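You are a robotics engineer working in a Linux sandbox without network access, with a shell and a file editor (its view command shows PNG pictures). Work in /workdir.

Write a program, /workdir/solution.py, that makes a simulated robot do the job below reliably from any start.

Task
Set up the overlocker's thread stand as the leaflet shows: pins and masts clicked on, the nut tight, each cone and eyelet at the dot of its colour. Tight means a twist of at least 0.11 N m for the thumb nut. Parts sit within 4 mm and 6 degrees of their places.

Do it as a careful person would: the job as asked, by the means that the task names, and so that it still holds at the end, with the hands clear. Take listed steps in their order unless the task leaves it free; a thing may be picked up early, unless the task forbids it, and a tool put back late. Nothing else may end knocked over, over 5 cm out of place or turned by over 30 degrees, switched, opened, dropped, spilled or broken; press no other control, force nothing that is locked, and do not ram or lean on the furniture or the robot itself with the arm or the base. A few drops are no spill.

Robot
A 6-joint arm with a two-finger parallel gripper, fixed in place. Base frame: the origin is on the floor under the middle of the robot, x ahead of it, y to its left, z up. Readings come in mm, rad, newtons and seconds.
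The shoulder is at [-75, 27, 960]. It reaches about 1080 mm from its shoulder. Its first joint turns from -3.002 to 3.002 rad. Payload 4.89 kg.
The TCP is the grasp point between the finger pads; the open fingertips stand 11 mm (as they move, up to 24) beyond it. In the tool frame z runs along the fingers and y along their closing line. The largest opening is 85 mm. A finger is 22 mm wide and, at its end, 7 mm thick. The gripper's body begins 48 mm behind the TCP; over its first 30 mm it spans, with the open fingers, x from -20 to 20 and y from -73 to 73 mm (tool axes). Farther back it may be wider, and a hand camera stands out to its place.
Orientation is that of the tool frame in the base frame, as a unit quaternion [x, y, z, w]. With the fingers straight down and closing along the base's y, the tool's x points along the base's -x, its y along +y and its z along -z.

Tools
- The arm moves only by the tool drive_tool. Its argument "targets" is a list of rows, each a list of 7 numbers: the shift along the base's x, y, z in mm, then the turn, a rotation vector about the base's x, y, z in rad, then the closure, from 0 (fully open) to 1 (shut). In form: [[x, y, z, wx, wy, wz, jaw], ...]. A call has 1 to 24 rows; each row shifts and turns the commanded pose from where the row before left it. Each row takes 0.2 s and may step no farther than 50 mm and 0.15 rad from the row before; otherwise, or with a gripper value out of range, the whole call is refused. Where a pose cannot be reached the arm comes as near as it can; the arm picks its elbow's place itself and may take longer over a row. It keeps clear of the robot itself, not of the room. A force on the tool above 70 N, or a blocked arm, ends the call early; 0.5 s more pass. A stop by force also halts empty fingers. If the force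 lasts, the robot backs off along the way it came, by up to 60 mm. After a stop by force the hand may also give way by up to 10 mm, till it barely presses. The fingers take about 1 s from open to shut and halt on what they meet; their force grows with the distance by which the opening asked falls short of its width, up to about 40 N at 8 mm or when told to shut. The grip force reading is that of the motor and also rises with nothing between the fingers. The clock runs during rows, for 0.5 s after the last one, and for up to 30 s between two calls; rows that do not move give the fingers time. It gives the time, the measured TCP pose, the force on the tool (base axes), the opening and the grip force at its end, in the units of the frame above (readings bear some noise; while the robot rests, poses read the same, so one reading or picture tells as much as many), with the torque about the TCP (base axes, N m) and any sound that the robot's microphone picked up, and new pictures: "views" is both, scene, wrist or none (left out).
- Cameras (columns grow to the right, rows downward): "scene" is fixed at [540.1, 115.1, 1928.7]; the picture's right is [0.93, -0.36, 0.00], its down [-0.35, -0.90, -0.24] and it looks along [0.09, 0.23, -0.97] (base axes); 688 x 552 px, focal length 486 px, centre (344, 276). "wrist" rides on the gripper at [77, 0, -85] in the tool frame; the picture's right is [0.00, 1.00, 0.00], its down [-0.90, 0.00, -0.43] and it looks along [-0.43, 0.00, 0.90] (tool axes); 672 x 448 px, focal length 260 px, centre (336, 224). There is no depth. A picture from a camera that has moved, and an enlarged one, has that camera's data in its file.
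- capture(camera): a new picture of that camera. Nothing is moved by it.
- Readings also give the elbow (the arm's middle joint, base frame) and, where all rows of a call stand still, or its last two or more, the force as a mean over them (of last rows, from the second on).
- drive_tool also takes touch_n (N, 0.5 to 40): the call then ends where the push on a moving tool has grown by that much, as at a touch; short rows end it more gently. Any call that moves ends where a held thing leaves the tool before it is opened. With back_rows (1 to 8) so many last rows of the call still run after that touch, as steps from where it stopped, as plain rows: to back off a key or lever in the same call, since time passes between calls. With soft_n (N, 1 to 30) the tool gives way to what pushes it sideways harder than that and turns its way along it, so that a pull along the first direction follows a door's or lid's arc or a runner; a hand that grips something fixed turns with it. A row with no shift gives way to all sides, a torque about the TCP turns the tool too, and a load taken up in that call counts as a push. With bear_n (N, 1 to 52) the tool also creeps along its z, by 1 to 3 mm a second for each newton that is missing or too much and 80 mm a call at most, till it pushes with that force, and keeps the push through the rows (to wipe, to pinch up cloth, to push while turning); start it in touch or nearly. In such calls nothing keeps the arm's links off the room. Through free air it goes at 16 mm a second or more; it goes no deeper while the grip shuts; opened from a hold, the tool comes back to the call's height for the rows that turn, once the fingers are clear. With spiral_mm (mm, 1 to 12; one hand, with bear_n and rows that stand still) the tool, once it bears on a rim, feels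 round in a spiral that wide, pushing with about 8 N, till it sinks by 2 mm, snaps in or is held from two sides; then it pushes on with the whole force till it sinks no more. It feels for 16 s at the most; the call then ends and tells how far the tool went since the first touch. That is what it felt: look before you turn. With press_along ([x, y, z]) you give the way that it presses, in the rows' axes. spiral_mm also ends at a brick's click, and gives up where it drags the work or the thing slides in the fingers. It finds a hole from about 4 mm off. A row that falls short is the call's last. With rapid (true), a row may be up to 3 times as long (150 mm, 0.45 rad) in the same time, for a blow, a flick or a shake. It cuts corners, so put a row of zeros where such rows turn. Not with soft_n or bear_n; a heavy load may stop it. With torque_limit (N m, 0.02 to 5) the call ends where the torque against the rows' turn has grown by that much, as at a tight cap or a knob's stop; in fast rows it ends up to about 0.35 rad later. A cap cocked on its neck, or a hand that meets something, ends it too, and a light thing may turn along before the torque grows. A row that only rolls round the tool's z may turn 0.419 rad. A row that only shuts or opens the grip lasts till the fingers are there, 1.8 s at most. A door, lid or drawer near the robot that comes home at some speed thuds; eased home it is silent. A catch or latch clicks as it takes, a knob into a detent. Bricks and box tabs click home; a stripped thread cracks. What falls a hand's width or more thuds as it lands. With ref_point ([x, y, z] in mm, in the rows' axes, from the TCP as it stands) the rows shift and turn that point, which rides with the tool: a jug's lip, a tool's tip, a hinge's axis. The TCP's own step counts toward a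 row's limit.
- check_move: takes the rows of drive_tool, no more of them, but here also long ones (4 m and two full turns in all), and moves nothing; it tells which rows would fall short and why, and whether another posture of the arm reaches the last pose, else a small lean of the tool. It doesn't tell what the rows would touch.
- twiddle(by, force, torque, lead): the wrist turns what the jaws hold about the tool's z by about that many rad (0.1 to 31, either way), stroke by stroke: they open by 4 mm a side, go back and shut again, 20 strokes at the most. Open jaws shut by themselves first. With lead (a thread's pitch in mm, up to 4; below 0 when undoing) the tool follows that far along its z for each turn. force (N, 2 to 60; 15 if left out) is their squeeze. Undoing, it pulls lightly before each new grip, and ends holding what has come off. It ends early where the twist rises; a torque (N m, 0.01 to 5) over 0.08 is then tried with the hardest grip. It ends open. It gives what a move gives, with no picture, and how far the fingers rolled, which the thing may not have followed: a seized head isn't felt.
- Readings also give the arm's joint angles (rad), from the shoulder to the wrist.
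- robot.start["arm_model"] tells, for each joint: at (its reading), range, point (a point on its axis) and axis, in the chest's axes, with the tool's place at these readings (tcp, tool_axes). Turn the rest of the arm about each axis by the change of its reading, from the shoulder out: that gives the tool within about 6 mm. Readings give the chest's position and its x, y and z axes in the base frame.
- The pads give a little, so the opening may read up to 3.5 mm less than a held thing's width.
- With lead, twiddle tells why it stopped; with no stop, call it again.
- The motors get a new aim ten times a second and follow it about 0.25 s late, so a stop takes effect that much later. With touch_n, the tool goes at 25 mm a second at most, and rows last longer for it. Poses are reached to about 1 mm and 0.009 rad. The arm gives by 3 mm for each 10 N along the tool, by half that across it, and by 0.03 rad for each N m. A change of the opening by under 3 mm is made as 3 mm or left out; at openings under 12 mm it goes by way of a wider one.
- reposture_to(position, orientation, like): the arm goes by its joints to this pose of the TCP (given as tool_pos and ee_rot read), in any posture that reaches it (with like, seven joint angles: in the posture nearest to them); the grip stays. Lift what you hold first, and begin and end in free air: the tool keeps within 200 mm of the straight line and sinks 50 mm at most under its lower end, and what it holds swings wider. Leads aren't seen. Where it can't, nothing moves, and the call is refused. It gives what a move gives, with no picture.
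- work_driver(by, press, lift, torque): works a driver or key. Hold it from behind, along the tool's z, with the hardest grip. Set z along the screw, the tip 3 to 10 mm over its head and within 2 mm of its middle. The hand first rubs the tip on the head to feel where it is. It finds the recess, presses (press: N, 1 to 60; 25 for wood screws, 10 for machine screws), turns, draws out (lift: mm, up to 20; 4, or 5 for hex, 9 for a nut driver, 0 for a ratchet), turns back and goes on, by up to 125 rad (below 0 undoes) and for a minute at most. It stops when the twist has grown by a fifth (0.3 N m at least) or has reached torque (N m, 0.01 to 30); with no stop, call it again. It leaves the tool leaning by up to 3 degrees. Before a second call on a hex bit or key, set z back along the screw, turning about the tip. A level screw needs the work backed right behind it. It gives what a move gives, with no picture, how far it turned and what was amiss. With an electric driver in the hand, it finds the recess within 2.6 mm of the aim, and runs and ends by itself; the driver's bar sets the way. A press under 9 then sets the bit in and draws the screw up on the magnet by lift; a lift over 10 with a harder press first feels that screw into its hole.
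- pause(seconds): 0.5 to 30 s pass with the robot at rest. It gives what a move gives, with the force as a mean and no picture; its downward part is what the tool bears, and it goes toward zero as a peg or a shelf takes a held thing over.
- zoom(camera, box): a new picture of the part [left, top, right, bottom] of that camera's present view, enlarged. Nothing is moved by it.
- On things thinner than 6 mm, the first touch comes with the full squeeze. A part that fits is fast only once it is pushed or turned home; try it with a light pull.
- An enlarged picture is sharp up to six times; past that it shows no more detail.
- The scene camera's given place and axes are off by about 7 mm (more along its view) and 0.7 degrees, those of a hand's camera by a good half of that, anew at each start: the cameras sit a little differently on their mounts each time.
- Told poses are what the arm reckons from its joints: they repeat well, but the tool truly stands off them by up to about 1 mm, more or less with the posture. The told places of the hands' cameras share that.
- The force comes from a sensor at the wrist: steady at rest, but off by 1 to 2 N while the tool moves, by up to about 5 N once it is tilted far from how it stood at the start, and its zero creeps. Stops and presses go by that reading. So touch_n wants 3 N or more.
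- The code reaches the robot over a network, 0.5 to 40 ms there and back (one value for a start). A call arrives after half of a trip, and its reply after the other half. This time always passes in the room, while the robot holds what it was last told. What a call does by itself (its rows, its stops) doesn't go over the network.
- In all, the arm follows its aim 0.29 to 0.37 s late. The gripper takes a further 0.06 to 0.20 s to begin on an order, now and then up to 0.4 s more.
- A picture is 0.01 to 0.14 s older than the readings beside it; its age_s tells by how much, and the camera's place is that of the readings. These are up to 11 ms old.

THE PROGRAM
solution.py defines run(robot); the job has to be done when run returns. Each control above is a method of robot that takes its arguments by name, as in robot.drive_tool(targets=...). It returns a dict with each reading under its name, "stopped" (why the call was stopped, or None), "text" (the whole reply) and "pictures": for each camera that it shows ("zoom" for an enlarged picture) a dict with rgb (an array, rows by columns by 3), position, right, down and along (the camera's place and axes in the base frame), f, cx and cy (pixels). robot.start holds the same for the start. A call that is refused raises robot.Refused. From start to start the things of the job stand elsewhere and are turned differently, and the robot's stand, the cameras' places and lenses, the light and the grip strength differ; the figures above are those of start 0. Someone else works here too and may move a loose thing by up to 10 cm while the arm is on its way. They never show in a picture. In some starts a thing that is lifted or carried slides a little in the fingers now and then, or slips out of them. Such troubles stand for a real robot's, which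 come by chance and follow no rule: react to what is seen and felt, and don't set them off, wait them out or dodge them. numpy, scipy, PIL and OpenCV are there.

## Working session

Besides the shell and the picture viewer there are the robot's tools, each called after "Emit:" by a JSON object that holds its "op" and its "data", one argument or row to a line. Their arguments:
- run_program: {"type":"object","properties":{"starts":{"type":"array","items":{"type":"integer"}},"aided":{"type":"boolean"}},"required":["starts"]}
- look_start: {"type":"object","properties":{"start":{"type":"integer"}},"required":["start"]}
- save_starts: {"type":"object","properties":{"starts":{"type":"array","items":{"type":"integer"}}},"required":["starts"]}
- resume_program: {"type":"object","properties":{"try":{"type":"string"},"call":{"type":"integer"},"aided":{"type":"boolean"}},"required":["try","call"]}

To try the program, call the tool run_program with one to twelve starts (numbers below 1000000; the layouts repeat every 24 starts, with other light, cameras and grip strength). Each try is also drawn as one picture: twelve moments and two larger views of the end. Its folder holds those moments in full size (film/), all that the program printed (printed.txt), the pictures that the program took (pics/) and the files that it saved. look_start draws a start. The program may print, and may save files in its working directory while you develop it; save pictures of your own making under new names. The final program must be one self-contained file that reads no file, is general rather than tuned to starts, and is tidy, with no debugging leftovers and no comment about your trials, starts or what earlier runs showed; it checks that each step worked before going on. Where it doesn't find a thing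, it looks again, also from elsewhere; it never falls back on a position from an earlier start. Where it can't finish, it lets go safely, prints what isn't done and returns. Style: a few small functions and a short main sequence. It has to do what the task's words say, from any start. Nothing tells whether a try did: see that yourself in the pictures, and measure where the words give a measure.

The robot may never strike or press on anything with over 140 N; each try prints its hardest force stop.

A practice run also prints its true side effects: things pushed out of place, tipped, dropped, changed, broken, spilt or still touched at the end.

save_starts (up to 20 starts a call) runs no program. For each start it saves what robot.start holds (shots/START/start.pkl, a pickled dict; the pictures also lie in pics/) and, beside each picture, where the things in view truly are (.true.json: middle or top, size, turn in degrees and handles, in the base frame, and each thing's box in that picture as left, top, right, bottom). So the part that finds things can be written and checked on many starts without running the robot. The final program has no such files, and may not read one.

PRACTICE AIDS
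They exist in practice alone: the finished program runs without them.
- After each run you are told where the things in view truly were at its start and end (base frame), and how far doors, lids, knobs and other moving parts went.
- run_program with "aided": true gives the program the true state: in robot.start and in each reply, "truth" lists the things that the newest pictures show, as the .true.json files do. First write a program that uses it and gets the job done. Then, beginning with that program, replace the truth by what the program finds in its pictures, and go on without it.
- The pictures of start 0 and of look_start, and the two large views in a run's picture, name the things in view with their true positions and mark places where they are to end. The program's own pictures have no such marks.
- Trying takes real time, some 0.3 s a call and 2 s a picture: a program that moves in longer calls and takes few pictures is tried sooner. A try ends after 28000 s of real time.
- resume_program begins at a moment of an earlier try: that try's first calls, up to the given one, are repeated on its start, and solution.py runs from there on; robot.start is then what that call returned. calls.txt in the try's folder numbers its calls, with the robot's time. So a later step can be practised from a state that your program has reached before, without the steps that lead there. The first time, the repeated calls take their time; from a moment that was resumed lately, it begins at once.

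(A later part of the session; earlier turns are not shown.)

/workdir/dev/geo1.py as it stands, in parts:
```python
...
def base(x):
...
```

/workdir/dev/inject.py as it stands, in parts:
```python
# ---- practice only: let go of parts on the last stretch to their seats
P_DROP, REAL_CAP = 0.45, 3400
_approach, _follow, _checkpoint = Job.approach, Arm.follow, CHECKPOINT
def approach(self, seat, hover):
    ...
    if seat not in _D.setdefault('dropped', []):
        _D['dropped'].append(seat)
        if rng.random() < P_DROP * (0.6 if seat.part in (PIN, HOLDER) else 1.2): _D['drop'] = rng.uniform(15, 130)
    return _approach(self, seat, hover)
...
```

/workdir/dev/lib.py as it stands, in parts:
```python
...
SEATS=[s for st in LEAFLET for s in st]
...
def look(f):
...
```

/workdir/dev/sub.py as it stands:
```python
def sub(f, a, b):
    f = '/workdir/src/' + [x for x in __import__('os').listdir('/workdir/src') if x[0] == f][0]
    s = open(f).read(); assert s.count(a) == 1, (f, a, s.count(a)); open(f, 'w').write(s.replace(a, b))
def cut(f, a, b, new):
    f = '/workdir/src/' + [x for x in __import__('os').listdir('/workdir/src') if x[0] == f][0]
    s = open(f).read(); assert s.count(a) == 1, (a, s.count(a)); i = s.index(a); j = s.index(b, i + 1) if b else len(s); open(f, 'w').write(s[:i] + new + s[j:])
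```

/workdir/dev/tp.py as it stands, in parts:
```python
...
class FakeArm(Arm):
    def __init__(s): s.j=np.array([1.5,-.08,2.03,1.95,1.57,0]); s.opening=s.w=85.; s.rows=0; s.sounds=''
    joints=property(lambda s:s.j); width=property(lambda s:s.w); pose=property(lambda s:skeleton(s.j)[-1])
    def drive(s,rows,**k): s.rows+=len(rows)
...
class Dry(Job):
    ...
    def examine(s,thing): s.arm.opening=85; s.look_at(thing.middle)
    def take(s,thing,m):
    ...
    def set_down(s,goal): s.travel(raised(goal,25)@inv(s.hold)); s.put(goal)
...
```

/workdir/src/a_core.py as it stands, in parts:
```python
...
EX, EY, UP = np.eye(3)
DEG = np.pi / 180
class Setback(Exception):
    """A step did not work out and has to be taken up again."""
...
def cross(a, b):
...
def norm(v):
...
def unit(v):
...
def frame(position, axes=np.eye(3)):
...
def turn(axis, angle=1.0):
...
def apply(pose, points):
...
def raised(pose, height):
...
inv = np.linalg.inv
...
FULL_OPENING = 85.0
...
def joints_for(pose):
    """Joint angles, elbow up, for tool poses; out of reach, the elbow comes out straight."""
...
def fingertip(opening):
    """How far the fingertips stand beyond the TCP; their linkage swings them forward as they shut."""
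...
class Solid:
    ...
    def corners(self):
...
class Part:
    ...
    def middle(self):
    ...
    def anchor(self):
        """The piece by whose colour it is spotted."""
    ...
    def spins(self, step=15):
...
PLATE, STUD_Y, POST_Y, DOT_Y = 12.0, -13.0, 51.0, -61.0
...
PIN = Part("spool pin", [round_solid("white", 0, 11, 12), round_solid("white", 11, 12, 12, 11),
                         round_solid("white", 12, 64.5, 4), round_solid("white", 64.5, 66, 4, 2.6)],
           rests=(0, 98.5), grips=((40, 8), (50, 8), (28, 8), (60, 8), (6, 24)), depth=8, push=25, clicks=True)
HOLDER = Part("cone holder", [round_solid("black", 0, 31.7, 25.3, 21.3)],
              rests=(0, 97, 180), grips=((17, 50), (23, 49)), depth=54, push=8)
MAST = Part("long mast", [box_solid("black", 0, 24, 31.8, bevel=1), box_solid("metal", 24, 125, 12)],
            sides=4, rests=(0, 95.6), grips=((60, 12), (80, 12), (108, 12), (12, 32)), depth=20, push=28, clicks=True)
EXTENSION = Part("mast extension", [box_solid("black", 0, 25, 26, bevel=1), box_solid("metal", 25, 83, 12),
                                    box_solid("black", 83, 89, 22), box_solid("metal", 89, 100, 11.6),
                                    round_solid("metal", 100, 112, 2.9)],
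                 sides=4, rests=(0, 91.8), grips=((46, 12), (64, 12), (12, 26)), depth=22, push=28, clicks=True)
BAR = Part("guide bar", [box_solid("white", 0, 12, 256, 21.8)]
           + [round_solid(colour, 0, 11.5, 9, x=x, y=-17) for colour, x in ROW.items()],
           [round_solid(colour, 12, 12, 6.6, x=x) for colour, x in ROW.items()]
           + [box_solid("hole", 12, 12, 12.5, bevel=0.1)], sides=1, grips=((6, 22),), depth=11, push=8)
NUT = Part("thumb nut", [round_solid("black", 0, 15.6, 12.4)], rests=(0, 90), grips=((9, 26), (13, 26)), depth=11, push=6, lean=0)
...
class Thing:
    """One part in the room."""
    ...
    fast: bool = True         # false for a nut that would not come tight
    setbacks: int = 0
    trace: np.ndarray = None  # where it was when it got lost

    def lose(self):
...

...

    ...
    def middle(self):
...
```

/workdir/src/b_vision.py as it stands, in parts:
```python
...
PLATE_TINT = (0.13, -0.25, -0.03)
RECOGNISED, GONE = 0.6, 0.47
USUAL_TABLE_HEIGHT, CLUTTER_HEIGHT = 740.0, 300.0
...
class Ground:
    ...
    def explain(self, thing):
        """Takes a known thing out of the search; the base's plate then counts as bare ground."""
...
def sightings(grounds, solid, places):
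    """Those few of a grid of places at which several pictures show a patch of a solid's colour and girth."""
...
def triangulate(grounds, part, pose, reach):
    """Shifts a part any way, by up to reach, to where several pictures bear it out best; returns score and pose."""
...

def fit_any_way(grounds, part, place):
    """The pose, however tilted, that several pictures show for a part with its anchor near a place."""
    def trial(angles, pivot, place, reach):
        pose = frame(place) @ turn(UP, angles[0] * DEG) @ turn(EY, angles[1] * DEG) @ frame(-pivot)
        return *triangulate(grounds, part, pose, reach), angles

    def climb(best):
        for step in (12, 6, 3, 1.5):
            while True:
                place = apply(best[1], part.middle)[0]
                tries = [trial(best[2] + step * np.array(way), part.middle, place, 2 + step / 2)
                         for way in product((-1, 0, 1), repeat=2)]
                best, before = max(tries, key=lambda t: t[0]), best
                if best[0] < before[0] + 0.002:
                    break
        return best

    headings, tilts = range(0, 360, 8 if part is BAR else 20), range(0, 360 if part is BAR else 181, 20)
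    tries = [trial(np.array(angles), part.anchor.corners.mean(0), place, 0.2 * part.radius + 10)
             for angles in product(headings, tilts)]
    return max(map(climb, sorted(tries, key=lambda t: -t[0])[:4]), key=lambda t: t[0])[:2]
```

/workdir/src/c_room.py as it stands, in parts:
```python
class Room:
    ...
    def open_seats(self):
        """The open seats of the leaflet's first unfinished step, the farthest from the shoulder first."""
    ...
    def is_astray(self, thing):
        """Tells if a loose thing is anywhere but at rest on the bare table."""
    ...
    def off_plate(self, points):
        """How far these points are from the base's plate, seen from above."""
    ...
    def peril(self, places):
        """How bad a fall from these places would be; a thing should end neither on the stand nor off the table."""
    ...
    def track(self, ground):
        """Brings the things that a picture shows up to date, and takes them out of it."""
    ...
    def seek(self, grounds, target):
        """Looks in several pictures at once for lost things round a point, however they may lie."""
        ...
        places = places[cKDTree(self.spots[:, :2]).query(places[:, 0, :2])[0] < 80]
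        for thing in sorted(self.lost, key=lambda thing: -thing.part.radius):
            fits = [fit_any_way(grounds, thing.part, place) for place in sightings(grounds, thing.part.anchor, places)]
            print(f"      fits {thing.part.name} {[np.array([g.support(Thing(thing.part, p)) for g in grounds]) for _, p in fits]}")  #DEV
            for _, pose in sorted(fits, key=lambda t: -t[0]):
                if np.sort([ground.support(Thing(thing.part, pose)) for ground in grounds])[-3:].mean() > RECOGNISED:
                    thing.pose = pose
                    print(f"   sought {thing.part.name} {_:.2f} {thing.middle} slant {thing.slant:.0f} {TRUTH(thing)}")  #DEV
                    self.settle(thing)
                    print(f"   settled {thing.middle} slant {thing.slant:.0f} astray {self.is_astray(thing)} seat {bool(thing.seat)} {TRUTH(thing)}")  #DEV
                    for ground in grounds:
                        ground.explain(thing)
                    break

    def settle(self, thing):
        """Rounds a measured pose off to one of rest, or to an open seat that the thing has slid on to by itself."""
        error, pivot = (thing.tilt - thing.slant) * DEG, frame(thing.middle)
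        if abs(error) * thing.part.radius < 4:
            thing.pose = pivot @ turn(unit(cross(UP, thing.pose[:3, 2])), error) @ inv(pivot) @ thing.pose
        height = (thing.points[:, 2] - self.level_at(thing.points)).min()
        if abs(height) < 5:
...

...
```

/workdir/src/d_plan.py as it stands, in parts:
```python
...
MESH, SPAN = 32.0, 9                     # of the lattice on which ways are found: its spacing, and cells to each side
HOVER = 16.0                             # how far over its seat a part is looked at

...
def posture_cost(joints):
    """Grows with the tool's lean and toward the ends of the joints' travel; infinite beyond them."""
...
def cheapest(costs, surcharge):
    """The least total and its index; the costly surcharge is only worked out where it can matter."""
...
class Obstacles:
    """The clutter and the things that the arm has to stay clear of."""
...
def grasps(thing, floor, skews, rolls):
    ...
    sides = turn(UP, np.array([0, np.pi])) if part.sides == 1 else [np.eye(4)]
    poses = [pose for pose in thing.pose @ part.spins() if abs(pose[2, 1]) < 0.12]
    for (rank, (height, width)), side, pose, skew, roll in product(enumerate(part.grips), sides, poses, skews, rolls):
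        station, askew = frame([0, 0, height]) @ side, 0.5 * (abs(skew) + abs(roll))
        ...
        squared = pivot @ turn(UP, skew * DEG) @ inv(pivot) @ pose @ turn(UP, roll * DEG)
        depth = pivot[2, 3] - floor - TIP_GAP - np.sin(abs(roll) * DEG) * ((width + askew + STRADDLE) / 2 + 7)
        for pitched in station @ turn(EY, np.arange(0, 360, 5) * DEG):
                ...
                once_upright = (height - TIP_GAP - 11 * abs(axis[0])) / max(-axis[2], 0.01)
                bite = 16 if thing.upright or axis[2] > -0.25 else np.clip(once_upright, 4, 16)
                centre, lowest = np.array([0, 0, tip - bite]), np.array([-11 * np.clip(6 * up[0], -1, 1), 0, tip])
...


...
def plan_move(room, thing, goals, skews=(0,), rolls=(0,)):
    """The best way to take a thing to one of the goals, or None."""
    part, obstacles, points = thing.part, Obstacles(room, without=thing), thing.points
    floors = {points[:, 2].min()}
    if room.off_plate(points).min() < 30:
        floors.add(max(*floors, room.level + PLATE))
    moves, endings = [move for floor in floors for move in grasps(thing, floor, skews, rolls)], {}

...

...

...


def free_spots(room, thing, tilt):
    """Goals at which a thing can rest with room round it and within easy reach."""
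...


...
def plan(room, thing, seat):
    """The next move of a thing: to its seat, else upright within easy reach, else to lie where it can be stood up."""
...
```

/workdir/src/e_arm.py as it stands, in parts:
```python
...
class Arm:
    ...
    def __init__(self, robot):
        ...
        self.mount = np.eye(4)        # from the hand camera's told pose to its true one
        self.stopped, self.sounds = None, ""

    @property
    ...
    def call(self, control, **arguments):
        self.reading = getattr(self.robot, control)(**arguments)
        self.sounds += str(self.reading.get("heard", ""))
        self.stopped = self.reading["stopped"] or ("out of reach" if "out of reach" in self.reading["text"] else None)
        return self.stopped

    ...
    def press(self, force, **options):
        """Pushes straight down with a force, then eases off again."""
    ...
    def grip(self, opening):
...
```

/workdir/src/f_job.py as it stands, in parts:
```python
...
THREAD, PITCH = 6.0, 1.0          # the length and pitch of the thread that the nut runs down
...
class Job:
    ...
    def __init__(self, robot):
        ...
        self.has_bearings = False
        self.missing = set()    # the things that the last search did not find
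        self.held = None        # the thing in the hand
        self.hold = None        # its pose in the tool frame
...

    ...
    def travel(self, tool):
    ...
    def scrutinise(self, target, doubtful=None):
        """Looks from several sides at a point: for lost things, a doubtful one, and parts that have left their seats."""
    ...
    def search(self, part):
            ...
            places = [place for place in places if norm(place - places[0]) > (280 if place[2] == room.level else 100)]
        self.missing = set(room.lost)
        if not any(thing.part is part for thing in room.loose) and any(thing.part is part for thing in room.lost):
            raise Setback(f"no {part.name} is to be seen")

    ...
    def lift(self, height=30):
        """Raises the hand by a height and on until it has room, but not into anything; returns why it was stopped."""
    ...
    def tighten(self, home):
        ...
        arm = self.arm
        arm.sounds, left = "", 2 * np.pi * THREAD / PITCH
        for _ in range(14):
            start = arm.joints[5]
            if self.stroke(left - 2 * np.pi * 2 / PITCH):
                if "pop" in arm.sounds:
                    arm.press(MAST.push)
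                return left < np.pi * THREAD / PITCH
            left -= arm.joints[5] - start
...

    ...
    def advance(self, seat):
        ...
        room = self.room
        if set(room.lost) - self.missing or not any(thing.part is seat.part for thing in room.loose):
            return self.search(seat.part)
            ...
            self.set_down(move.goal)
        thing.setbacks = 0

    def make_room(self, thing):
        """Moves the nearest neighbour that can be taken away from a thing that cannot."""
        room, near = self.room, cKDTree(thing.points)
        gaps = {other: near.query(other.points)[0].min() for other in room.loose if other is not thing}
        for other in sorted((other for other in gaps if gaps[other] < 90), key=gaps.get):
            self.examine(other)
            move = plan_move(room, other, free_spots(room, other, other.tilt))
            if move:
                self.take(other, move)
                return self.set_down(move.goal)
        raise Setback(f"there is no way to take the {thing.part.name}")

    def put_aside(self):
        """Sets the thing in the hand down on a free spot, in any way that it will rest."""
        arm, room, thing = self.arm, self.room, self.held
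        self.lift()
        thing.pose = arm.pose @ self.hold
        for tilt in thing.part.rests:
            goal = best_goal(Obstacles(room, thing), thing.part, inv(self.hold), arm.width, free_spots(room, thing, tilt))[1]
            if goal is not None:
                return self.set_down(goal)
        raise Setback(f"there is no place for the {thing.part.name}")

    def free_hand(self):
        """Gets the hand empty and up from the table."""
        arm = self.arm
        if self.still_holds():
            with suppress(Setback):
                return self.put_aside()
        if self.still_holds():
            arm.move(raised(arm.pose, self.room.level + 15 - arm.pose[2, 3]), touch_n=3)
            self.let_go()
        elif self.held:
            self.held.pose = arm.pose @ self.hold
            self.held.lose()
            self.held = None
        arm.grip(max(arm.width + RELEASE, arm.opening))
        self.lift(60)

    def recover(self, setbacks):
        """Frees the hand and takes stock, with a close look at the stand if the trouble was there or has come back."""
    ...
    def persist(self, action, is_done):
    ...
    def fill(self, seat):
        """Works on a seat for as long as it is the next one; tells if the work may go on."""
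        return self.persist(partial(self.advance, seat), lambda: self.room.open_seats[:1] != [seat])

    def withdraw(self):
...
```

```bash
cd /workdir && cat > /tmp/e3.py <<'EOF'
exec(open('/workdir/dev/sub.py').read())
# --- bar roll, lazy search, faint things
cut('b', "def fit_any_way(grounds, part, place):", None, '''def fit_any_way(grounds, part, place):
    """The pose, however tilted, that several pictures show for a part with its anchor near a place."""
    def trial(angles, pivot, place, reach):
        pose = frame(place, Rotation.from_euler("ZYX", angles, degrees=True).as_matrix()) @ frame(-pivot)
        return *triangulate(grounds, part, pose, reach), np.array(angles)

    def climb(best):
        for step in (12, 6, 3, 1.5):
            while True:
                place = apply(best[1], part.middle)[0]
                tries = [trial(best[2] + step * way, part.middle, place, 2 + step / 2) for way in np.array(ways)]
                best, before = max(tries, key=lambda t: t[0]), best
                if best[0] < before[0] + 0.002:
                    break
        return best

    ways, starts = list(product((-1, 0, 1), (-1, 0, 1), [0])), product(range(0, 360, 20), range(0, 181, 20), [0])
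    if part is BAR:
        ways += [(0, 0, -3), (0, 0, 3)]
        starts = [(heading, tilt, roll) for heading in range(0, 360, 8)
                  for tilt, roll in ((0, 0), (20, 0), (-20, 0), (45, 0), (-45, 0), (0, 90), (0, -90), (0, 180))]
    tries = [trial(angles, part.anchor.corners.mean(0), place, 0.2 * part.radius + 10) for angles in starts]
    return max(map(climb, sorted(tries, key=lambda t: -t[0])[:4]), key=lambda t: t[0])[1]


''')
cut('c', "        for thing in sorted(self.lost, key=lambda thing: -thing.part.radius):", "\n    def settle", '''        for thing in sorted(self.lost, key=lambda thing: -thing.part.radius):
            best = RECOGNISED - 0.1 * thing.elusive
            for place in sightings(grounds, thing.part.anchor, places):
                pose = fit_any_way(grounds, thing.part, place)
                support = np.sort([ground.support(Thing(thing.part, pose)) for ground in grounds])[-3:].mean()
                print(f"      fit {thing.part.name} {support:.2f} {pose[:3, 3]}")  #DEV
                if support > best:
                    best, thing.pose = support, pose
                if best > BEYOND_DOUBT:
                    break
            if thing.pose is not None:
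                print(f"   sought {thing.part.name} {best:.2f} {thing.middle} slant {thing.slant:.0f} {TRUTH(thing)}")  #DEV
                self.settle(thing)
                print(f"   settled {thing.middle} slant {thing.slant:.0f} astray {self.is_astray(thing)} seat {bool(thing.seat)} {TRUTH(thing)}")  #DEV
                for ground in grounds:
                    ground.explain(thing)
''')
sub('b', "RECOGNISED, GONE = 0.6, 0.47", "GONE, RECOGNISED, BEYOND_DOUBT = 0.47, 0.6, 0.75")
sub('c', '''        error, pivot = (thing.tilt - thing.slant) * DEG, frame(thing.middle)
        if abs(error) * thing.part.radius < 4:
            thing.pose = pivot @ turn(unit(cross(UP, thing.pose[:3, 2])), error) @ inv(pivot) @ thing.pose
''', '''        pivot, error = frame(thing.middle), (thing.tilt - thing.slant) * DEG
        pose = pivot @ turn(unit(cross(UP, thing.pose[:3, 2])), error) @ inv(pivot) @ thing.pose
        if norm(apply(pose, thing.part.points) - thing.points).max() < 4:
            thing.pose = pose
''')
sub('a', "    setbacks: int = 0\n", "    elusive: bool = False     # a search has missed it, so that a faint sight of it will have to do\n    setbacks: int = 0\n")
sub('f', "        self.missing = set()    # the things that the last search did not find\n", "")
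sub('f', "        self.missing = set(room.lost)\n", "        for thing in room.lost:\n            thing.elusive = True\n")
sub('f', "        if set(room.lost) - self.missing or not any(thing.part is seat.part for thing in room.loose):",
 "        if self.arm.unclicked:\n            return self.press_stacks()\n        if any(not thing.elusive for thing in room.lost) or all(thing.part is not seat.part for thing in room.loose):")
sub('f', "        thing.setbacks = 0\n", "        thing.setbacks, thing.elusive = 0, False\n")
# --- tilted things
sub('d', '''    poses = [pose for pose in thing.pose @ part.spins() if abs(pose[2, 1]) < 0.12]
''', '''    poses = thing.pose @ part.spins()
    poses = poses[abs(poses[:, 2, 1]) < np.clip(abs(poses[:, 2, 1]).min() + 0.01, 0.12, 0.5)]
''')
sub('d', "np.sin(abs(roll) * DEG) * ((width", "abs(squared[2, 1]) * ((width")
sub('d', "bite = 16 if thing.upright or axis[2] > -0.25", "bite = 16 if thing.slant < 1 or axis[2] > -0.25")
sub('d', '''    floors = {points[:, 2].min()}
    if room.off_plate(points).min() < 30:
        floors.add(max(*floors, room.level + PLATE))
''', '''    floors = [points[:, 2].min()]
    if room.off_plate(points).min() < 30 and abs(floors[0] - room.level - PLATE) > 0.5:
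        floors.append(room.level + PLATE)
''')
sub('d', "def free_spots(room, thing, tilt):", '''def plan_touch(room, thing, spots, shifts, leans=(0,)):
    """The tool pose that best puts the shut fingertips on one of some spots of a thing, and the best shift from there.

    The shifts are given with a cost each; the earlier spots are preferred.
    """
    obstacles, options = Obstacles(room, without=thing), []
    for (rank, spot), (shift, cost), yaw, lean in product(enumerate(spots), shifts, range(0, 360, 30), leans):
        tip = np.array([11 * np.sign(lean), 0, fingertip(0)])
        tool = frame(spot) @ turn(UP, yaw * DEG) @ turn(EY, (180 - lean) * DEG) @ frame(-tip)
        options.append((cost + 5 * rank, tool, shift, spot[2] - 2))

    def crowding(k):
        _, tool, shift, floor = options[k]
        return sum(obstacles.crowding(frame(share * shift) @ tool, (0, 0), 30, floor) for share in (0, 0.5, 1)) / 3

    costs, tools, shifts, _ = map(np.array, zip(*options))
    _, k = cheapest(costs + posture_cost(joints_for(tools)), crowding)
    if k is None:
        raise Setback(f"the fingers cannot get at the {thing.part.name}")
    return tools[k], shifts[k]


def plan_drag(room, thing):
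    """Where to touch a thing, and how to shift it toward open table; a bar on its side is tipped over."""
    points, tree = thing.points, Obstacles(room, without=thing).tree
    line = apply(thing.pose, np.outer([0, 0.3, -0.3], EX * 256 if thing.part is BAR else UP * thing.part.radius))
    line += thing.middle - line[0]
    spots = [points[np.argmax(points[:, 2] - norm((points - place)[:, :2]))] for place in line]
    shifts = DRAG * turn(UP, np.arange(0, 360, 30) * DEG)[:, :3, 0]
    if thing.part is BAR and abs(thing.pose[2, 1]) > 0.7:
        shifts = DRAG * unit(thing.pose[None, :3, 2] * [-1, -1, 0])
    spare = [np.mean([np.sqrt(tree.query(points + share * shift)[0].clip(0, 40)) for share in (0.2, 0.5, 1)])
             for shift in shifts]
    costs = 60 * (room.peril(thing.middle + shifts) / 4 - spare)
    return plan_touch(room, thing, spots, sorted(zip(shifts, costs), key=lambda t: t[1])[:3], (0, 25, 50))


def free_spots(room, thing, tilt):''')
sub('d', "HOVER = 16.0 ", "DRAG = 45.0                              # how far a thing is drawn at a time, where it cannot be taken\nHOVER = 16.0 ")
sub('e', '''        self.sounds += str(self.reading.get("heard", ""))
''', '''        heard = str(self.reading.get("heard", ""))
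        self.sounds, self.unclicked = self.sounds + heard, self.unclicked or "pop" in heard
''')
sub('e', '''        self.stopped, self.sounds = None, ""
''', '''        self.unclicked = False        # a part has been heard to pop off
        self.stopped, self.sounds = None, ""
''')
sub('f', '''                if "pop" in arm.sounds:
                    arm.press(MAST.push)
''', '')
sub('f', '''        arm.sounds, left = "", 2 * np.pi * THREAD / PITCH
''', '''        left = 2 * np.pi * THREAD / PITCH
''')
cut('f', "    def make_room(self, thing):", "\n    def put_aside", '''    def make_room(self, thing):
        """Moves the nearest neighbour away from a thing that cannot be taken, or else drags the thing itself."""
        room, near = self.room, cKDTree(thing.points)
        gaps = {other: near.query(other.points)[0].min() for other in room.loose if other is not thing}
        for other in sorted((other for other in gaps if gaps[other] < (15 if room.is_astray(thing) else 90)), key=gaps.get):
            self.examine(other)
            move = plan_move(room, other, free_spots(room, other, other.tilt))
            if move:
                self.take(other, move)
                return self.set_down(move.goal)
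        tool, shift = plan_drag(room, thing)
        print(f"   drag {thing.part.name} at {tool[:3, 3]} along {tool[:3, 2]} by {shift}")  #DEV
        self.touch(tool)
        self.arm.drive([np.r_[shift / 10, 0, 0, 0]] * 10, bear_n=4, press_along=[0, 0, -1])
        print(f"   dragged {self.arm.pose[:3, 3]} {self.arm.reading['ft_force']} {self.arm.stopped}")  #DEV
        thing.pose = frame(shift) @ thing.pose
        self.lift(50)
        self.arm.grip(FULL_OPENING)
        self.scrutinise(thing.middle, thing)

    def touch(self, tool):
        """Brings the shut fingertips down on something that they should meet at a tool pose."""
        self.arm.grip(0)
        self.travel(raised(tool, 25))
        if not self.arm.move(raised(tool, -10), touch_n=3):
            raise Setback("the fingertips met nothing")

    def press_stacks(self):
        """Presses on the top of each pin and of the mast, so that what has popped off clicks on again."""
        room, arm = self.room, self.arm
        tops = {thing.seat.place[:2]: thing for thing in room.things if thing.seat and thing.part is not HOLDER}
        for thing in sorted(tops.values(), key=lambda thing: -thing.middle[2]):
            with suppress(Setback):
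                if not thing.seat.covered:
                    self.touch(plan_touch(room, thing, apply(thing.pose, 2 * thing.part.middle), [(0 * UP, 0)])[0])
                    arm.press(MAST.push)
                    self.lift()
        arm.unclicked = False
        arm.grip(FULL_OPENING)
        self.scrutinise(room.base.middle)
''')
sub('f', '''        return self.persist(partial(self.advance, seat), lambda: self.room.open_seats[:1] != [seat])''',
 '''        return self.persist(partial(self.advance, seat),
                            lambda: self.room.open_seats[:1] != [seat] and not self.arm.unclicked)''')
EOF
python3 /tmp/e3.py && cat > /tmp/t2.py <<'EOF'
exec(open('/workdir/dev/tp.py').read().split("if __name__")[0])
for f in sys.argv[1:]:
    r,vs,st=look(f); t0=time.time()
    _D=st['truth']
    def TRUTH(thing):
        t=min(_D,key=lambda t:norm(np.array(t['centre'])-thing.middle)); return f"| true {t['name']} {np.array(t['centre'])-thing.middle} yaw {t['yaw']} tilt {t.get('tilt')}"
    if st['doubtful'] is not None: r.things[st['doubtful']].lose()
    lost=r.lost
    for t in lost: t.elusive=True
    gs=[r.ground(v) for v in vs]
    for g in gs: r.track(g)
    r.seek(gs,st['target']); print(f,time.time()-t0)
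    for t in lost:
        if t.pose is None: continue
        print(t.part.name,inv(r.base.pose)@np.r_[t.middle,1],Rotation.from_matrix((inv(r.base.pose)@t.pose)[:3,:3]).as_euler('ZYX',degrees=True))
        t0=time.time(); m=plan(r,t,[s for s in SEATS if s.part is t.part][0]); print('plan',m and (m.cost,m.width,m.pick[:3,2]),time.time()-t0)
        try:
            t0=time.time(); tool,shift=plan_drag(r,t); print('drag',inv(r.base.pose)@np.r_[apply(tool,np.array([0,0,fingertip(0)]))[0],1],tool[:3,2],shift@r.base.pose[:3,:3],time.time()-t0)
        except Setback as e: print(e)
EOF
(timeout 500 python3 /tmp/t2.py runs/026_start10/look802.pkl runs/026_start0/look568.pkl > /tmp/a.txt 2>&1 &); timeout 500 python3 /tmp/t2.py runs/026_start11/look680.pkl; sleep 45; cat /tmp/a.txt
```

```text
      sighting red [608.35 235.61 755.33] 0.41
      fit guide bar 0.63 [584.52 277.83 750.34]
      sighting red [603.35 255.61 803.33] 0.24
      fit guide bar 0.64 [584.89 276.49 748.96]
      sighting red [583.35 245.61 843.33] 0.19
      fit guide bar 0.64 [584.58 276.65 749.21]
      sighting red [653.35 260.61 835.33] 0.11
      fit guide bar 0.36 [648.98 321.28 825.76]
   sought guide bar 0.64 [583.77 275.51 755.04] slant 14 | true thread guide bar [-3.77 -5.51 -2.04] yaw -34.0 tilt 14
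   settled [583.77 275.51 756.76] slant 14 astray True seat False | true thread guide bar [-3.77 -5.51 -3.76] yaw -34.0 tilt 14
runs/026_start11/look680.pkl 155.23720026016235
guide bar [-22.74 -89.79  17.43   1.  ] [ 7.68 -0.5  13.5 ]
plan (np.float64(302.2237902642073), 22, array([ 0.14,  0.19, -0.97])) 0.8305368423461914
drag [-22.61 -90.12  23.52   1.  ] [ 0.  0. -1.] [  8.72 -44.15   0.  ] 0.07504820823669434
   follow guide bar 0.59 [-3.  -1.5]
      sighting black [507.76 516.51 773.18] 0.44
      fit mast extension 0.56 [505.22 522.42 751.52]
      sighting black [497.76 511.51 821.18] 0.32
      fit mast extension 0.48 [486.12 510.76 826.65]
      sighting black [437.76 466.51 773.18] 0.27
      fit mast extension 0.43 [482.95 462.11 756.82]
      sighting black [567.76 566.51 781.18] 0.27
      fit mast extension 0.40 [580.13 580.07 814.97]
   sought mast extension 0.56 [505.22 522.42 807.52] slant 0 | true mast extension [-1.22  0.58  0.48] yaw 33.0 tilt 0
   settled [505.22 522.42 809.18] slant 0 astray True seat False | true mast extension [-1.22  0.58 -1.18] yaw 33.0 tilt 0
runs/026_start10/look802.pkl 22.847025156021118
mast extension [ -0.04 -22.79  68.     1.  ] [88.27  0.    0.  ]
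plan (np.float64(379.4083141494207), 12, array([-0.47,  0.77, -0.42])) 0.6229441165924072
drag [ -0.04 -22.79 124.     1.  ] [ 0.  0. -1.] [ -2.54 -44.93   0.  ] 0.04721546173095703
      sighting red [598.13 448.67 763.94] 0.50
      fit guide bar 0.73 [635.66 465.01 744.78]
      sighting red [593.13 448.67 811.94] 0.28
      fit guide bar 0.73 [635.28 465.01 744.36]
      sighting red [598.13 443.67 859.94] 0.19
      fit guide bar 0.71 [637.98 463.26 746.58]
      sighting red [868.13 478.67 835.94] 0.13
      fit guide bar 0.29 [870.25 468.41 825.18]
   sought guide bar 0.73 [636.87 463.35 749.9 ] slant 22 | true thread guide bar [-3.87  4.65  3.1 ] yaw -136.0 tilt 23
   settled [636.87 463.35 749.66] slant 22 astray True seat False | true thread guide bar [-3.87  4.65  3.34] yaw -136.0 tilt 23
runs/026_start0/look568.pkl 142.82298803329468
guide bar [-0.2  97.3   9.71  1.  ] [ -1.77   0.   -22.5 ]
plan None 0.013245582580566406
drag [76.58 95.54 15.96  1.  ] [ 0.  0. -1.] [12.23 43.31  0.  ] 0.16824674606323242
```

```bash
cd /workdir && python3 - <<'EOF'
s=open('dev/inject.py').read()
s=s.replace("rng.random() < P_DROP * (0.6 if seat.part in (PIN, HOLDER) else 1.2)","rng.random() < {PIN: .08, HOLDER: .15, MAST: .3, EXTENSION: .6, BAR: .9, NUT: .5}.get(seat.part, .35)")
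s=s.replace("P_DROP, REAL_CAP = 0.45, 3400","REAL_CAP = 4200")
open('dev/inject.py','w').write(s)
EOF
python3 build.py dev sb 25 extra dev/inject.py && timeout 400 python3 dev/tp.py 3 | tail -32 | cut -c1-150
```

```text
2013 lines
== start 3 2388 1008
Traceback (most recent call last):
  File "/workdir/dev/tp.py", line 51, in <module>
    while job.room.open_seats and job.fill(job.room.open_seats[0]): pass
                                  ~~~~~~~~^^^^^^^^^^^^^^^^^^^^^^^^
  File "<string>", line 1891, in fill
  File "<string>", line 1881, in persist
  File "<string>", line 1770, in advance
AttributeError: 'FakeArm' object has no attribute 'unclicked'
```

```bash
cd /workdir && sed -i "s/s.rows=0; s.sounds=''/s.rows=0; s.sounds=''; s.unclicked=False/" dev/tp.py && (timeout 400 python3 dev/tp.py 9 | grep -v route | tail -32 | cut -c1-100 > /tmp/a.txt &) ; timeout 400 python3 dev/tp.py 3 | grep -v route| tail -32 | cut -c1-100; sleep 10; cat /tmp/a.txt
```

```text
== start 3 2388 1008
   plan spool pin cost 283 w 8 askew 0.0 up 1 seat False lean 49->50 q [0.93 1.22 0.66 1.17 1.05 0.5
   plan spool pin cost 10 w 8 askew 0.0 up 1 seat True lean 15->15 q [1.13 0.7  1.69 2.66 1.59 0.08]
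   plan spool pin cost 294 w 8 askew 0.0 up 1 seat False lean 49->50 q [0.52 1.   1.09 1.3  1.21 0.3
   plan spool pin cost 0 w 8 askew 0.0 up 1 seat True lean 0->0 q [0.33 0.76 1.45 2.22 1.57 0.07] ->
   plan spool pin cost 298 w 8 askew 0.0 up 1 seat False lean 54->45 q [0.48 0.8  1.64 1.97 0.73 0.9
   plan spool pin cost 0 w 8 askew 0.0 up 1 seat True lean 0->0 q [1.12 0.76 1.47 2.23 1.57 0.07] ->
   plan spool pin cost 363 w 8 askew 0.0 up -0 seat False lean 2->2 q [ 0.94  0.84  1.39  2.24  1.59
   plan spool pin cost 279 w 8 askew 0.0 up 1 seat False lean 44->55 q [1.14 0.85 1.89 3.46 1.87 0.3
   plan spool pin cost 0 w 8 askew 0.0 up 1 seat True lean 0->0 q [ 1.03  0.75  1.47  2.23  1.57 -0.
   plan cone holder cost 10 w 50 askew 0.0 up 1 seat True lean 20->20 q [0.04 0.86 1.49 2.71 1.58 0.
   plan cone holder cost 0 w 50 askew 0.0 up 1 seat True lean 0->0 q [ 0.21  0.61  1.84  2.45  1.57 
   plan cone holder cost 0 w 50 askew 0.0 up 1 seat True lean 0->0 q [0.1  0.8  1.47 2.27 1.57 0.1 ]
   plan cone holder cost 31 w 50 askew 0.0 up 1 seat True lean 35->35 q [-0.02  1.41  0.46  2.47  1.
   plan long mast cost 280 w 12 askew 0.0 up 1 seat False lean 46->50 q [ 0.46  1.21  0.77  1.8   2.
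   plan long mast cost 6 w 12 askew 0.0 up 1 seat True lean 0->0 q [ 0.23  0.69  1.47  2.16  1.57 -0
   plan mast extension cost 65 w 26 askew 0.0 up 1 seat True lean 35->35 q [-0.01  1.    1.36  2.91 
   plan guide bar cost 34 w 22 askew 0.0 up 1 seat True lean 0->0 q [ 0.53  0.5   2.05  2.55  1.57 -
   plan thumb nut cost 18 w 26 askew 0.0 up 1 seat True lean 0->0 q [0.02 1.36 0.33 1.68 1.57 0.02] 
   plan blue cone cost 39 w 48 askew 0.0 up 1 seat True lean 30->30 q [ 1.    1.01  1.07  2.61  1.55
   plan red cone cost 16 w 48 askew 0.0 up 1 seat True lean 20->20 q [0.84 0.92 1.16 2.43 1.59 0.05]
   plan green cone cost 16 w 48 askew 0.0 up 1 seat True lean 20->20 q [0.84 0.64 1.7  2.69 1.59 0.0
   plan yellow cone cost 18 w 48 askew 0.0 up 1 seat True lean 25->25 q [ 0.75  1.24  0.54  2.15  1.
time 126.3621437549591 rows 1121
== start 9 2292 1051
   plan spool pin cost 279 w 8 askew 0.0 up 1 seat False lean 49->50 q [ 1.32  0.8   1.86  2.86  2.4
   plan spool pin cost 10 w 8 askew 0.0 up 1 seat True lean 15->15 q [1.07 0.7  1.71 2.67 1.58 0.02]
   plan spool pin cost 286 w 8 askew 0.0 up 1 seat False lean 44->55 q [0.73 0.77 2.36 3.88 1.71 0.1
   plan spool pin cost 0 w 8 askew 0.0 up 1 seat True lean 0->0 q [ 0.66  0.56  1.85  2.4   1.57 -0.
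   plan spool pin cost 291 w 8 askew 0.0 up 1 seat False lean 39->60 q [0.49 0.85 1.33 1.59 1.91 2.6
   plan spool pin cost 0 w 8 askew 0.0 up 1 seat True lean 0->0 q [0.43 0.54 1.89 2.42 1.57 0.08] ->
   plan spool pin cost 364 w 8 askew 0.0 up -0 seat False lean 2->2 q [ 0.81  0.57  1.92  2.52  1.57
   plan spool pin cost 277 w 8 askew 0.0 up 1 seat False lean 44->55 q [ 1.15  1.22  0.6   1.07  1.7
   plan spool pin cost 0 w 8 askew 0.0 up 1 seat True lean 0->0 q [1.07 0.75 1.49 2.24 1.57 0.02] ->
   plan cone holder cost 10 w 50 askew 0.0 up 1 seat True lean 20->20 q [-0.05  1.28  0.61  2.24  1.
   plan cone holder cost 0 w 50 askew 0.0 up 1 seat True lean 0->0 q [0.32 0.73 1.6  2.33 1.57 0.05]
   plan cone holder cost 0 w 50 askew 0.0 up 1 seat True lean 0->0 q [-0.21  0.83  1.4   2.23  1.57 
   plan cone holder cost 0 w 50 askew 0.0 up 1 seat True lean 0->0 q [ 0.19  0.87  1.32  2.19  1.57 
   plan long mast cost 276 w 12 askew 0.0 up 1 seat False lean 46->50 q [0.09 0.97 1.63 3.4  1.63 0.
   plan long mast cost 7 w 12 askew 0.0 up 1 seat True lean 0->0 q [ 0.12  0.69  1.46  2.16  1.57 -0
   plan mast extension cost 65 w 26 askew 0.0 up 1 seat True lean 35->35 q [-0.08  1.06  1.2   2.76 
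   plan guide bar cost 33 w 22 askew 0.0 up 1 seat True lean 0->0 q [0.31 1.07 0.9  1.98 1.57 0.96] 
   plan thumb nut cost 7 w 26 askew 0.0 up 1 seat True lean 0->0 q [-0.09  0.86  1.34  2.2   1.57 -0
   plan yellow cone cost 32 w 48 askew 0.0 up 1 seat True lean 35->35 q [ 0.9   1.01  1.13  2.74  1.
   plan green cone cost 16 w 48 askew 0.0 up 1 seat True lean 20->20 q [0.87 0.57 1.84 2.75 1.6  0.0
   plan red cone cost 16 w 48 askew 0.0 up 1 seat True lean 20->20 q [0.8  0.84 1.31 2.5  1.57 0.01]
   plan blue cone cost 16 w 48 askew 0.0 up 1 seat True lean 20->20 q [ 1.05  0.83  1.34  2.52  1.57
time 105.30467677116394 rows 1032
```

Emit:
{"op": "run_program", "data": {
  "starts": [24,25,26,27,28,29,30,31,32,33,34,35],
  "aided": true
}}

```text
start 24: the program did not end by itself; ended at 43 s after 22 calls; force stops 0; side effects: none; picture: runs/027_start24/film.png
truly, at the start (base frame, mm): thread stand base middle [568.0, 531.0, 756.0], turned -134.0 degrees; cone holder middle [748.0, 224.0, 756.0], turned 35.0 degrees; thread cone middle [366.0, 761.0, 795.0], turned 20.0 degrees; cone holder middle [963.0, 339.0, 756.0], turned 159.0 degrees; thread cone middle [440.0, 621.0, 795.0], turned 67.0 degrees; cone holder middle [760.0, 49.0, 756.0], turned 125.0 degrees; thread cone middle [512.0, 722.0, 795.0], turned -62.0 degrees; cone holder middle [840.0, 436.0, 756.0], turned -170.0 degrees; thread cone middle [259.0, 732.0, 795.0], turned 147.0 degrees; thread guide bar middle [610.0, 200.0, 746.0], turned -42.0 degrees; long mast middle [1049.0, 206.0, 752.0], turned -146.0 degrees; mast extension middle [815.0, 139.0, 796.0], turned -14.0 degrees; spool pin middle [185.0, 657.0, 748.0], turned -75.0 degrees; spool pin middle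 [303.0, 612.0, 748.0], turned 159.0 degrees; spool pin middle [275.0, 541.0, 749.0], turned -144.0 degrees; spool pin middle [314.0, 472.0, 748.0], turned -144.0 degrees
truly, at the end (base frame, mm): thread stand base middle [568.0, 531.0, 756.0], turned -134.0 degrees; cone holder middle [748.0, 224.0, 756.0], turned 35.0 degrees; thread cone middle [366.0, 761.0, 795.0], turned 20.0 degrees; cone holder middle [963.0, 339.0, 756.0], turned 159.0 degrees; thread cone middle [440.0, 621.0, 795.0], turned 67.0 degrees; cone holder middle [760.0, 49.0, 756.0], turned 125.0 degrees; thread cone middle [512.0, 722.0, 795.0], turned -62.0 degrees; cone holder middle [840.0, 436.0, 756.0], turned -170.0 degrees; thread cone middle [259.0, 732.0, 795.0], turned 147.0 degrees; thread guide bar middle [610.0, 200.0, 746.0], turned -42.0 degrees; long mast middle [1049.0, 206.0, 752.0], turned -146.0 degrees; mast extension middle [815.0, 139.0, 796.0], turned -14.0 degrees; spool pin middle [185.0, 657.0, 748.0], turned -75.0 degrees; spool pin middle [303.0, 612.0, 748.0], turned 159.0 degrees; spool pin middle [275.0, 541.0, 749.0], turned -144.0 degrees; spool pin middle [314.0, 472.0, 748.0], turned -144.0 degrees
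@call 0 clock 0.0 real 0 cpu 0
   camera [ 1.76 -1.33  0.61] [0.17 0.19 0.34] base [567.87 531.12 740.38] [0.26 0.18 0.14 0.09 0.07 0.04 0.02]

start 25: the program ran to its end; ended at 2083 s after 838 calls; force stops 0; side effects: none; picture: runs/027_start25/film.png
truly, at the start (base frame, mm): thread stand base middle [729.0, 507.0, 756.0], turned 116.0 degrees; cone holder middle [543.0, 339.0, 756.0], turned 114.0 degrees; thread cone middle [448.0, 826.0, 795.0], turned -32.0 degrees; cone holder middle [856.0, 100.0, 756.0], turned -51.0 degrees; thread cone middle [483.0, 628.0, 795.0], turned -58.0 degrees; cone holder middle [885.0, 298.0, 756.0], turned -2.0 degrees; thread cone middle [541.0, 732.0, 795.0], turned -12.0 degrees; cone holder middle [992.0, 258.0, 756.0], turned -32.0 degrees; thread cone middle [381.0, 740.0, 795.0], turned 153.0 degrees; thread guide bar middle [637.0, 354.0, 746.0], turned 133.0 degrees; long mast middle [1098.0, 233.0, 752.0], turned -48.0 degrees; mast extension middle [1018.0, 151.0, 796.0], turned -45.0 degrees; spool pin middle [258.0, 705.0, 748.0], turned 126.0 degrees; spool pin middle [333.0, 524.0, 748.0], turned 177.0 degrees; spool pin middle [394.0, 576.0, 748.0], turned -92.0 degrees; spool pin middle [453.0, 521.0, 748.0], turned 169.0 degrees
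truly, at the end (base frame, mm): thread stand base middle [730.0, 507.0, 756.0], turned 116.0 degrees; cone holder middle [758.0, 477.0, 780.0], turned 71.0 degrees; thread cone middle [448.0, 826.0, 795.0], turned -32.0 degrees; thread cone middle [483.0, 628.0, 795.0], turned -58.0 degrees; cone holder middle [724.0, 548.0, 780.0], turned 53.0 degrees; thread cone middle [759.0, 475.0, 807.0], turned -19.0 degrees; cone holder middle [792.0, 408.0, 780.0], turned 24.0 degrees; thread cone middle [690.0, 618.0, 807.0], turned 27.0 degrees; thread guide bar middle [690.0, 488.0, 950.0], turned 116.0 degrees; long mast middle [684.0, 485.0, 815.0], turned -155.0 degrees; mast extension middle [684.0, 485.0, 911.0], turned -65.0 degrees; thumb nut middle [684.0, 485.0, 964.0], turned 155.0 degrees
eat False | true thread cone [-0.51 -1.15  0.13] yaw -19.0 tilt 0 z [752.0, 862.0]
      on seat blue cone [0.79 0.89 0.83]
      on seat thumb nut [0.83]
      on seat cone holder []
      on seat cone holder [0.92]
      on seat cone holder []
@call 772 clock 1892.9 real 3952 cpu 761
   look round [759.51 476.15 806.87] call 782
      on seat blue cone [0.85 0.83 0.82]
      on seat thumb nut [0.86 0.95 0.93]
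      on seat cone holder [0.47 0.39]
      on seat cone holder [0.92 0.95]
      on seat cone holder [0.95]
Setback: the red cone is not where it was.
   last: taken
   look round [730.35 506.86 756.12] call 792
      sighting red [770.35 461.86 812.12] 0.11
      fit red cone 0.72 [761.25 475.53 756.04]
   sought red cone 0.72 [759.84 475.82 810.77] slant 2 | true thread cone [-0.84 -0.82 -3.77] yaw -19.0 tilt 0 z [752.0, 862.0]
   settled [759.84 475.82 806.87] slant 0 astray True seat False | true thread cone [-0.84 -0.82  0.13] yaw -19.0 tilt 0 z [752.0, 862.0]
      on seat blue cone [0.8  0.9  0.83]
      on seat thumb nut [0.83 0.93]
      on seat cone holder []
      on seat cone holder [0.92]
      on seat cone holder []
@call 799 clock 1967.7 real 4034 cpu 783
   look round [759.84 475.82 806.87] call 809
      on seat blue cone [0.86 0.82 0.85]
      on seat thumb nut [0.84 0.94 0.92]
      on seat cone holder [0.5  0.42]
      on seat cone holder [0.91 0.95]
      on seat cone holder [0.96]
Setback: the red cone is not where it was.
   last: taken
   look round [730.35 506.86 756.12] call 819
      sighting red [765.35 461.86 820.12] 0.11
      fit red cone 0.73 [762.81 476.15 755.23]
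   sought red cone 0.73 [759.95 475.87 809.9 ] slant 3 | true thread cone [-0.95 -0.87 -2.9 ] yaw -19.0 tilt 0 z [752.0, 862.0]
   settled [759.95 475.87 806.87] slant 0 astray True seat False | true thread cone [-0.95 -0.87  0.13] yaw -19.0 tilt 0 z [752.0, 862.0]
      on seat blue cone [0.78 0.89 0.82]
      on seat thumb nut [0.84 0.95]
      on seat cone holder []
      on seat cone holder [0.91]
      on seat cone holder []
@call 826 clock 2043.9 real 4120 cpu 807
   look round [759.95 475.87 806.87] call 836
      on seat blue cone [0.85 0.85 0.85]
      on seat thumb nut [0.84 0.92 0.92]
      on seat cone holder [0.45 0.55]
      on seat cone holder [0.9  0.95]
      on seat cone holder [0.95]
Setback: the red cone is not where it was.
   last: taken
Not done: yellow cone not on, green cone not on, red cone not on.
end calls 838 real 4150 cpu 810

start 26: the program ran to its end; ended at 1353 s after 609 calls; force stops 0; side effects: none; picture: runs/027_start26/film.png
truly, at the start (base frame, mm): thread stand base middle [592.0, 577.0, 756.0], turned -133.0 degrees; cone holder middle [726.0, 286.0, 756.0], turned 63.0 degrees; thread cone middle [490.0, 899.0, 795.0], turned 52.0 degrees; cone holder middle [822.0, 230.0, 756.0], turned -149.0 degrees; thread cone middle [409.0, 663.0, 795.0], turned -177.0 degrees; cone holder middle [779.0, 416.0, 756.0], turned -119.0 degrees; thread cone middle [545.0, 790.0, 795.0], turned -167.0 degrees; cone holder middle [839.0, 334.0, 756.0], turned 71.0 degrees; thread cone middle [279.0, 869.0, 795.0], turned 112.0 degrees; thread guide bar middle [663.0, 190.0, 746.0], turned -59.0 degrees; long mast middle [1010.0, 264.0, 752.0], turned -178.0 degrees; mast extension middle [903.0, 244.0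, 796.0], turned -48.0 degrees; spool pin middle [230.0, 760.0, 749.0], turned -50.0 degrees; spool pin middle [323.0, 743.0, 748.0], turned 106.0 degrees; spool pin middle [324.0, 529.0, 748.0], turned 166.0 degrees; spool pin middle [403.0, 444.0, 749.0], turned 36.0 degrees
truly, at the end (base frame, mm): thread stand base middle [592.0, 577.0, 756.0], turned -133.0 degrees; cone holder middle [608.0, 615.0, 780.0], turned 79.0 degrees; thread cone middle [701.0, 857.0, 767.0], turned -143.0 degrees; cone holder middle [503.0, 501.0, 780.0], turned -117.0 degrees; thread cone middle [409.0, 663.0, 795.0], turned -177.0 degrees; cone holder middle [556.0, 558.0, 780.0], turned -103.0 degrees; thread cone middle [543.0, 790.0, 795.0], turned -165.0 degrees; cone holder middle [662.0, 672.0, 780.0], turned 103.0 degrees; thread cone middle [279.0, 869.0, 795.0], turned 112.0 degrees; thread guide bar middle [624.0, 547.0, 950.0], turned -133.0 degrees; long mast middle [629.0, 542.0, 815.0], turned -43.0 degrees; mast extension middle [629.0, 542.0, 911.0], turned -43.0 degrees; thumb nut middle [629.0, 542.0, 964.0], turned 128.0 degrees
rce: 22.8 | joint angles: [0.876, 1.203, 0.0, 0.253, 1.546, 1.995, 1.358] | elbow: [308.0, 308.9, 1
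   look round [591.27 577.95 757.07] call 532
      sighting yellow [571.27 827.95 869.07] 0.11
      fit yellow cone 0.32 [632.61 828.47 834.27]
      sighting yellow [576.27 867.95 837.07] 0.11
      fit yellow cone 0.31 [647.86 877.88 794.42]
      on seat thumb nut [0.93]
      on seat cone holder [0.89 0.93]
      on seat cone holder []
      on seat cone holder [0.93]
      on seat cone holder [0.93 0.93]
   found yellow cone 0.78 [702.99 859.79 767.41] -0.1 | true thread cone [-1.99 -2.79 -0.41] yaw -143.0 tilt 97 z [723.0, 810.0]
@call 538 clock 1200.8 real 2505 cpu 333
   examine yellow cone 0.90 [700.72 858.03 767.41] moved [-2.27 -1.76  0.  ] | true thread cone [ 0.28 -1.03 -0.41] yaw -143.0 tilt 97 z [723.0, 810.0]
Setback: the fingers cannot get at the yellow cone.
   last: taken
   look round [591.27 577.95 757.07] call 551
      on seat thumb nut [0.93]
      on seat cone holder [0.89 0.93]
      on seat cone holder []
      on seat cone holder [0.93]
      on seat cone holder [0.93 0.93]
@call 557 clock 1241.6 real 2577 cpu 342
Setback: a place cannot be looked at.
   last: 2.00 times; it has an f, cx and cy of its own
   look round [591.27 577.95 757.07] call 568
      on seat thumb nut [0.93]
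      on seat cone holder [0.88 0.93]
      on seat cone holder []
      on seat cone holder [0.93]
      on seat cone holder [0.92 0.93]
@call 574 clock 1276.2 real 2626 cpu 348
Setback: a place cannot be looked at.
   last: 2.00 times; it has an f, cx and cy of its own
   look round [591.27 577.95 757.07] call 585
   follow yellow cone 0.62 [-6.02 -4.14]
   follow green cone 0.64 [-1.5  0. ]
      on seat thumb nut [0.93]
      on seat cone holder [0.89 0.92]
      on seat cone holder []
      on seat cone holder [0.93]
      on seat cone holder [0.93 0.93]
@call 591 clock 1312.4 real 2683 cpu 355
Setback: a place cannot be looked at.
   last: 2.00 times; it has an f, cx and cy of its own
   look round [591.27 577.95 757.07] call 602
      on seat thumb nut [0.93]
      on seat cone holder [0.87 0.93]
      on seat cone holder []
      on seat cone holder [0.92]
      on seat cone holder [0.92 0.95 0.93]
@call 608 clock 1350.1 real 2733 cpu 364
Setback: a place cannot be looked at.
   last: 2.00 times; it has an f, cx and cy of its own
Not done: yellow cone not on, green cone not on, red cone not on, blue cone not on.
end calls 609 real 2734 cpu 364

start 27: the program ran to its end; ended at 1563 s after 642 calls; force stops 0; side effects: none; picture: runs/027_start27/film.png
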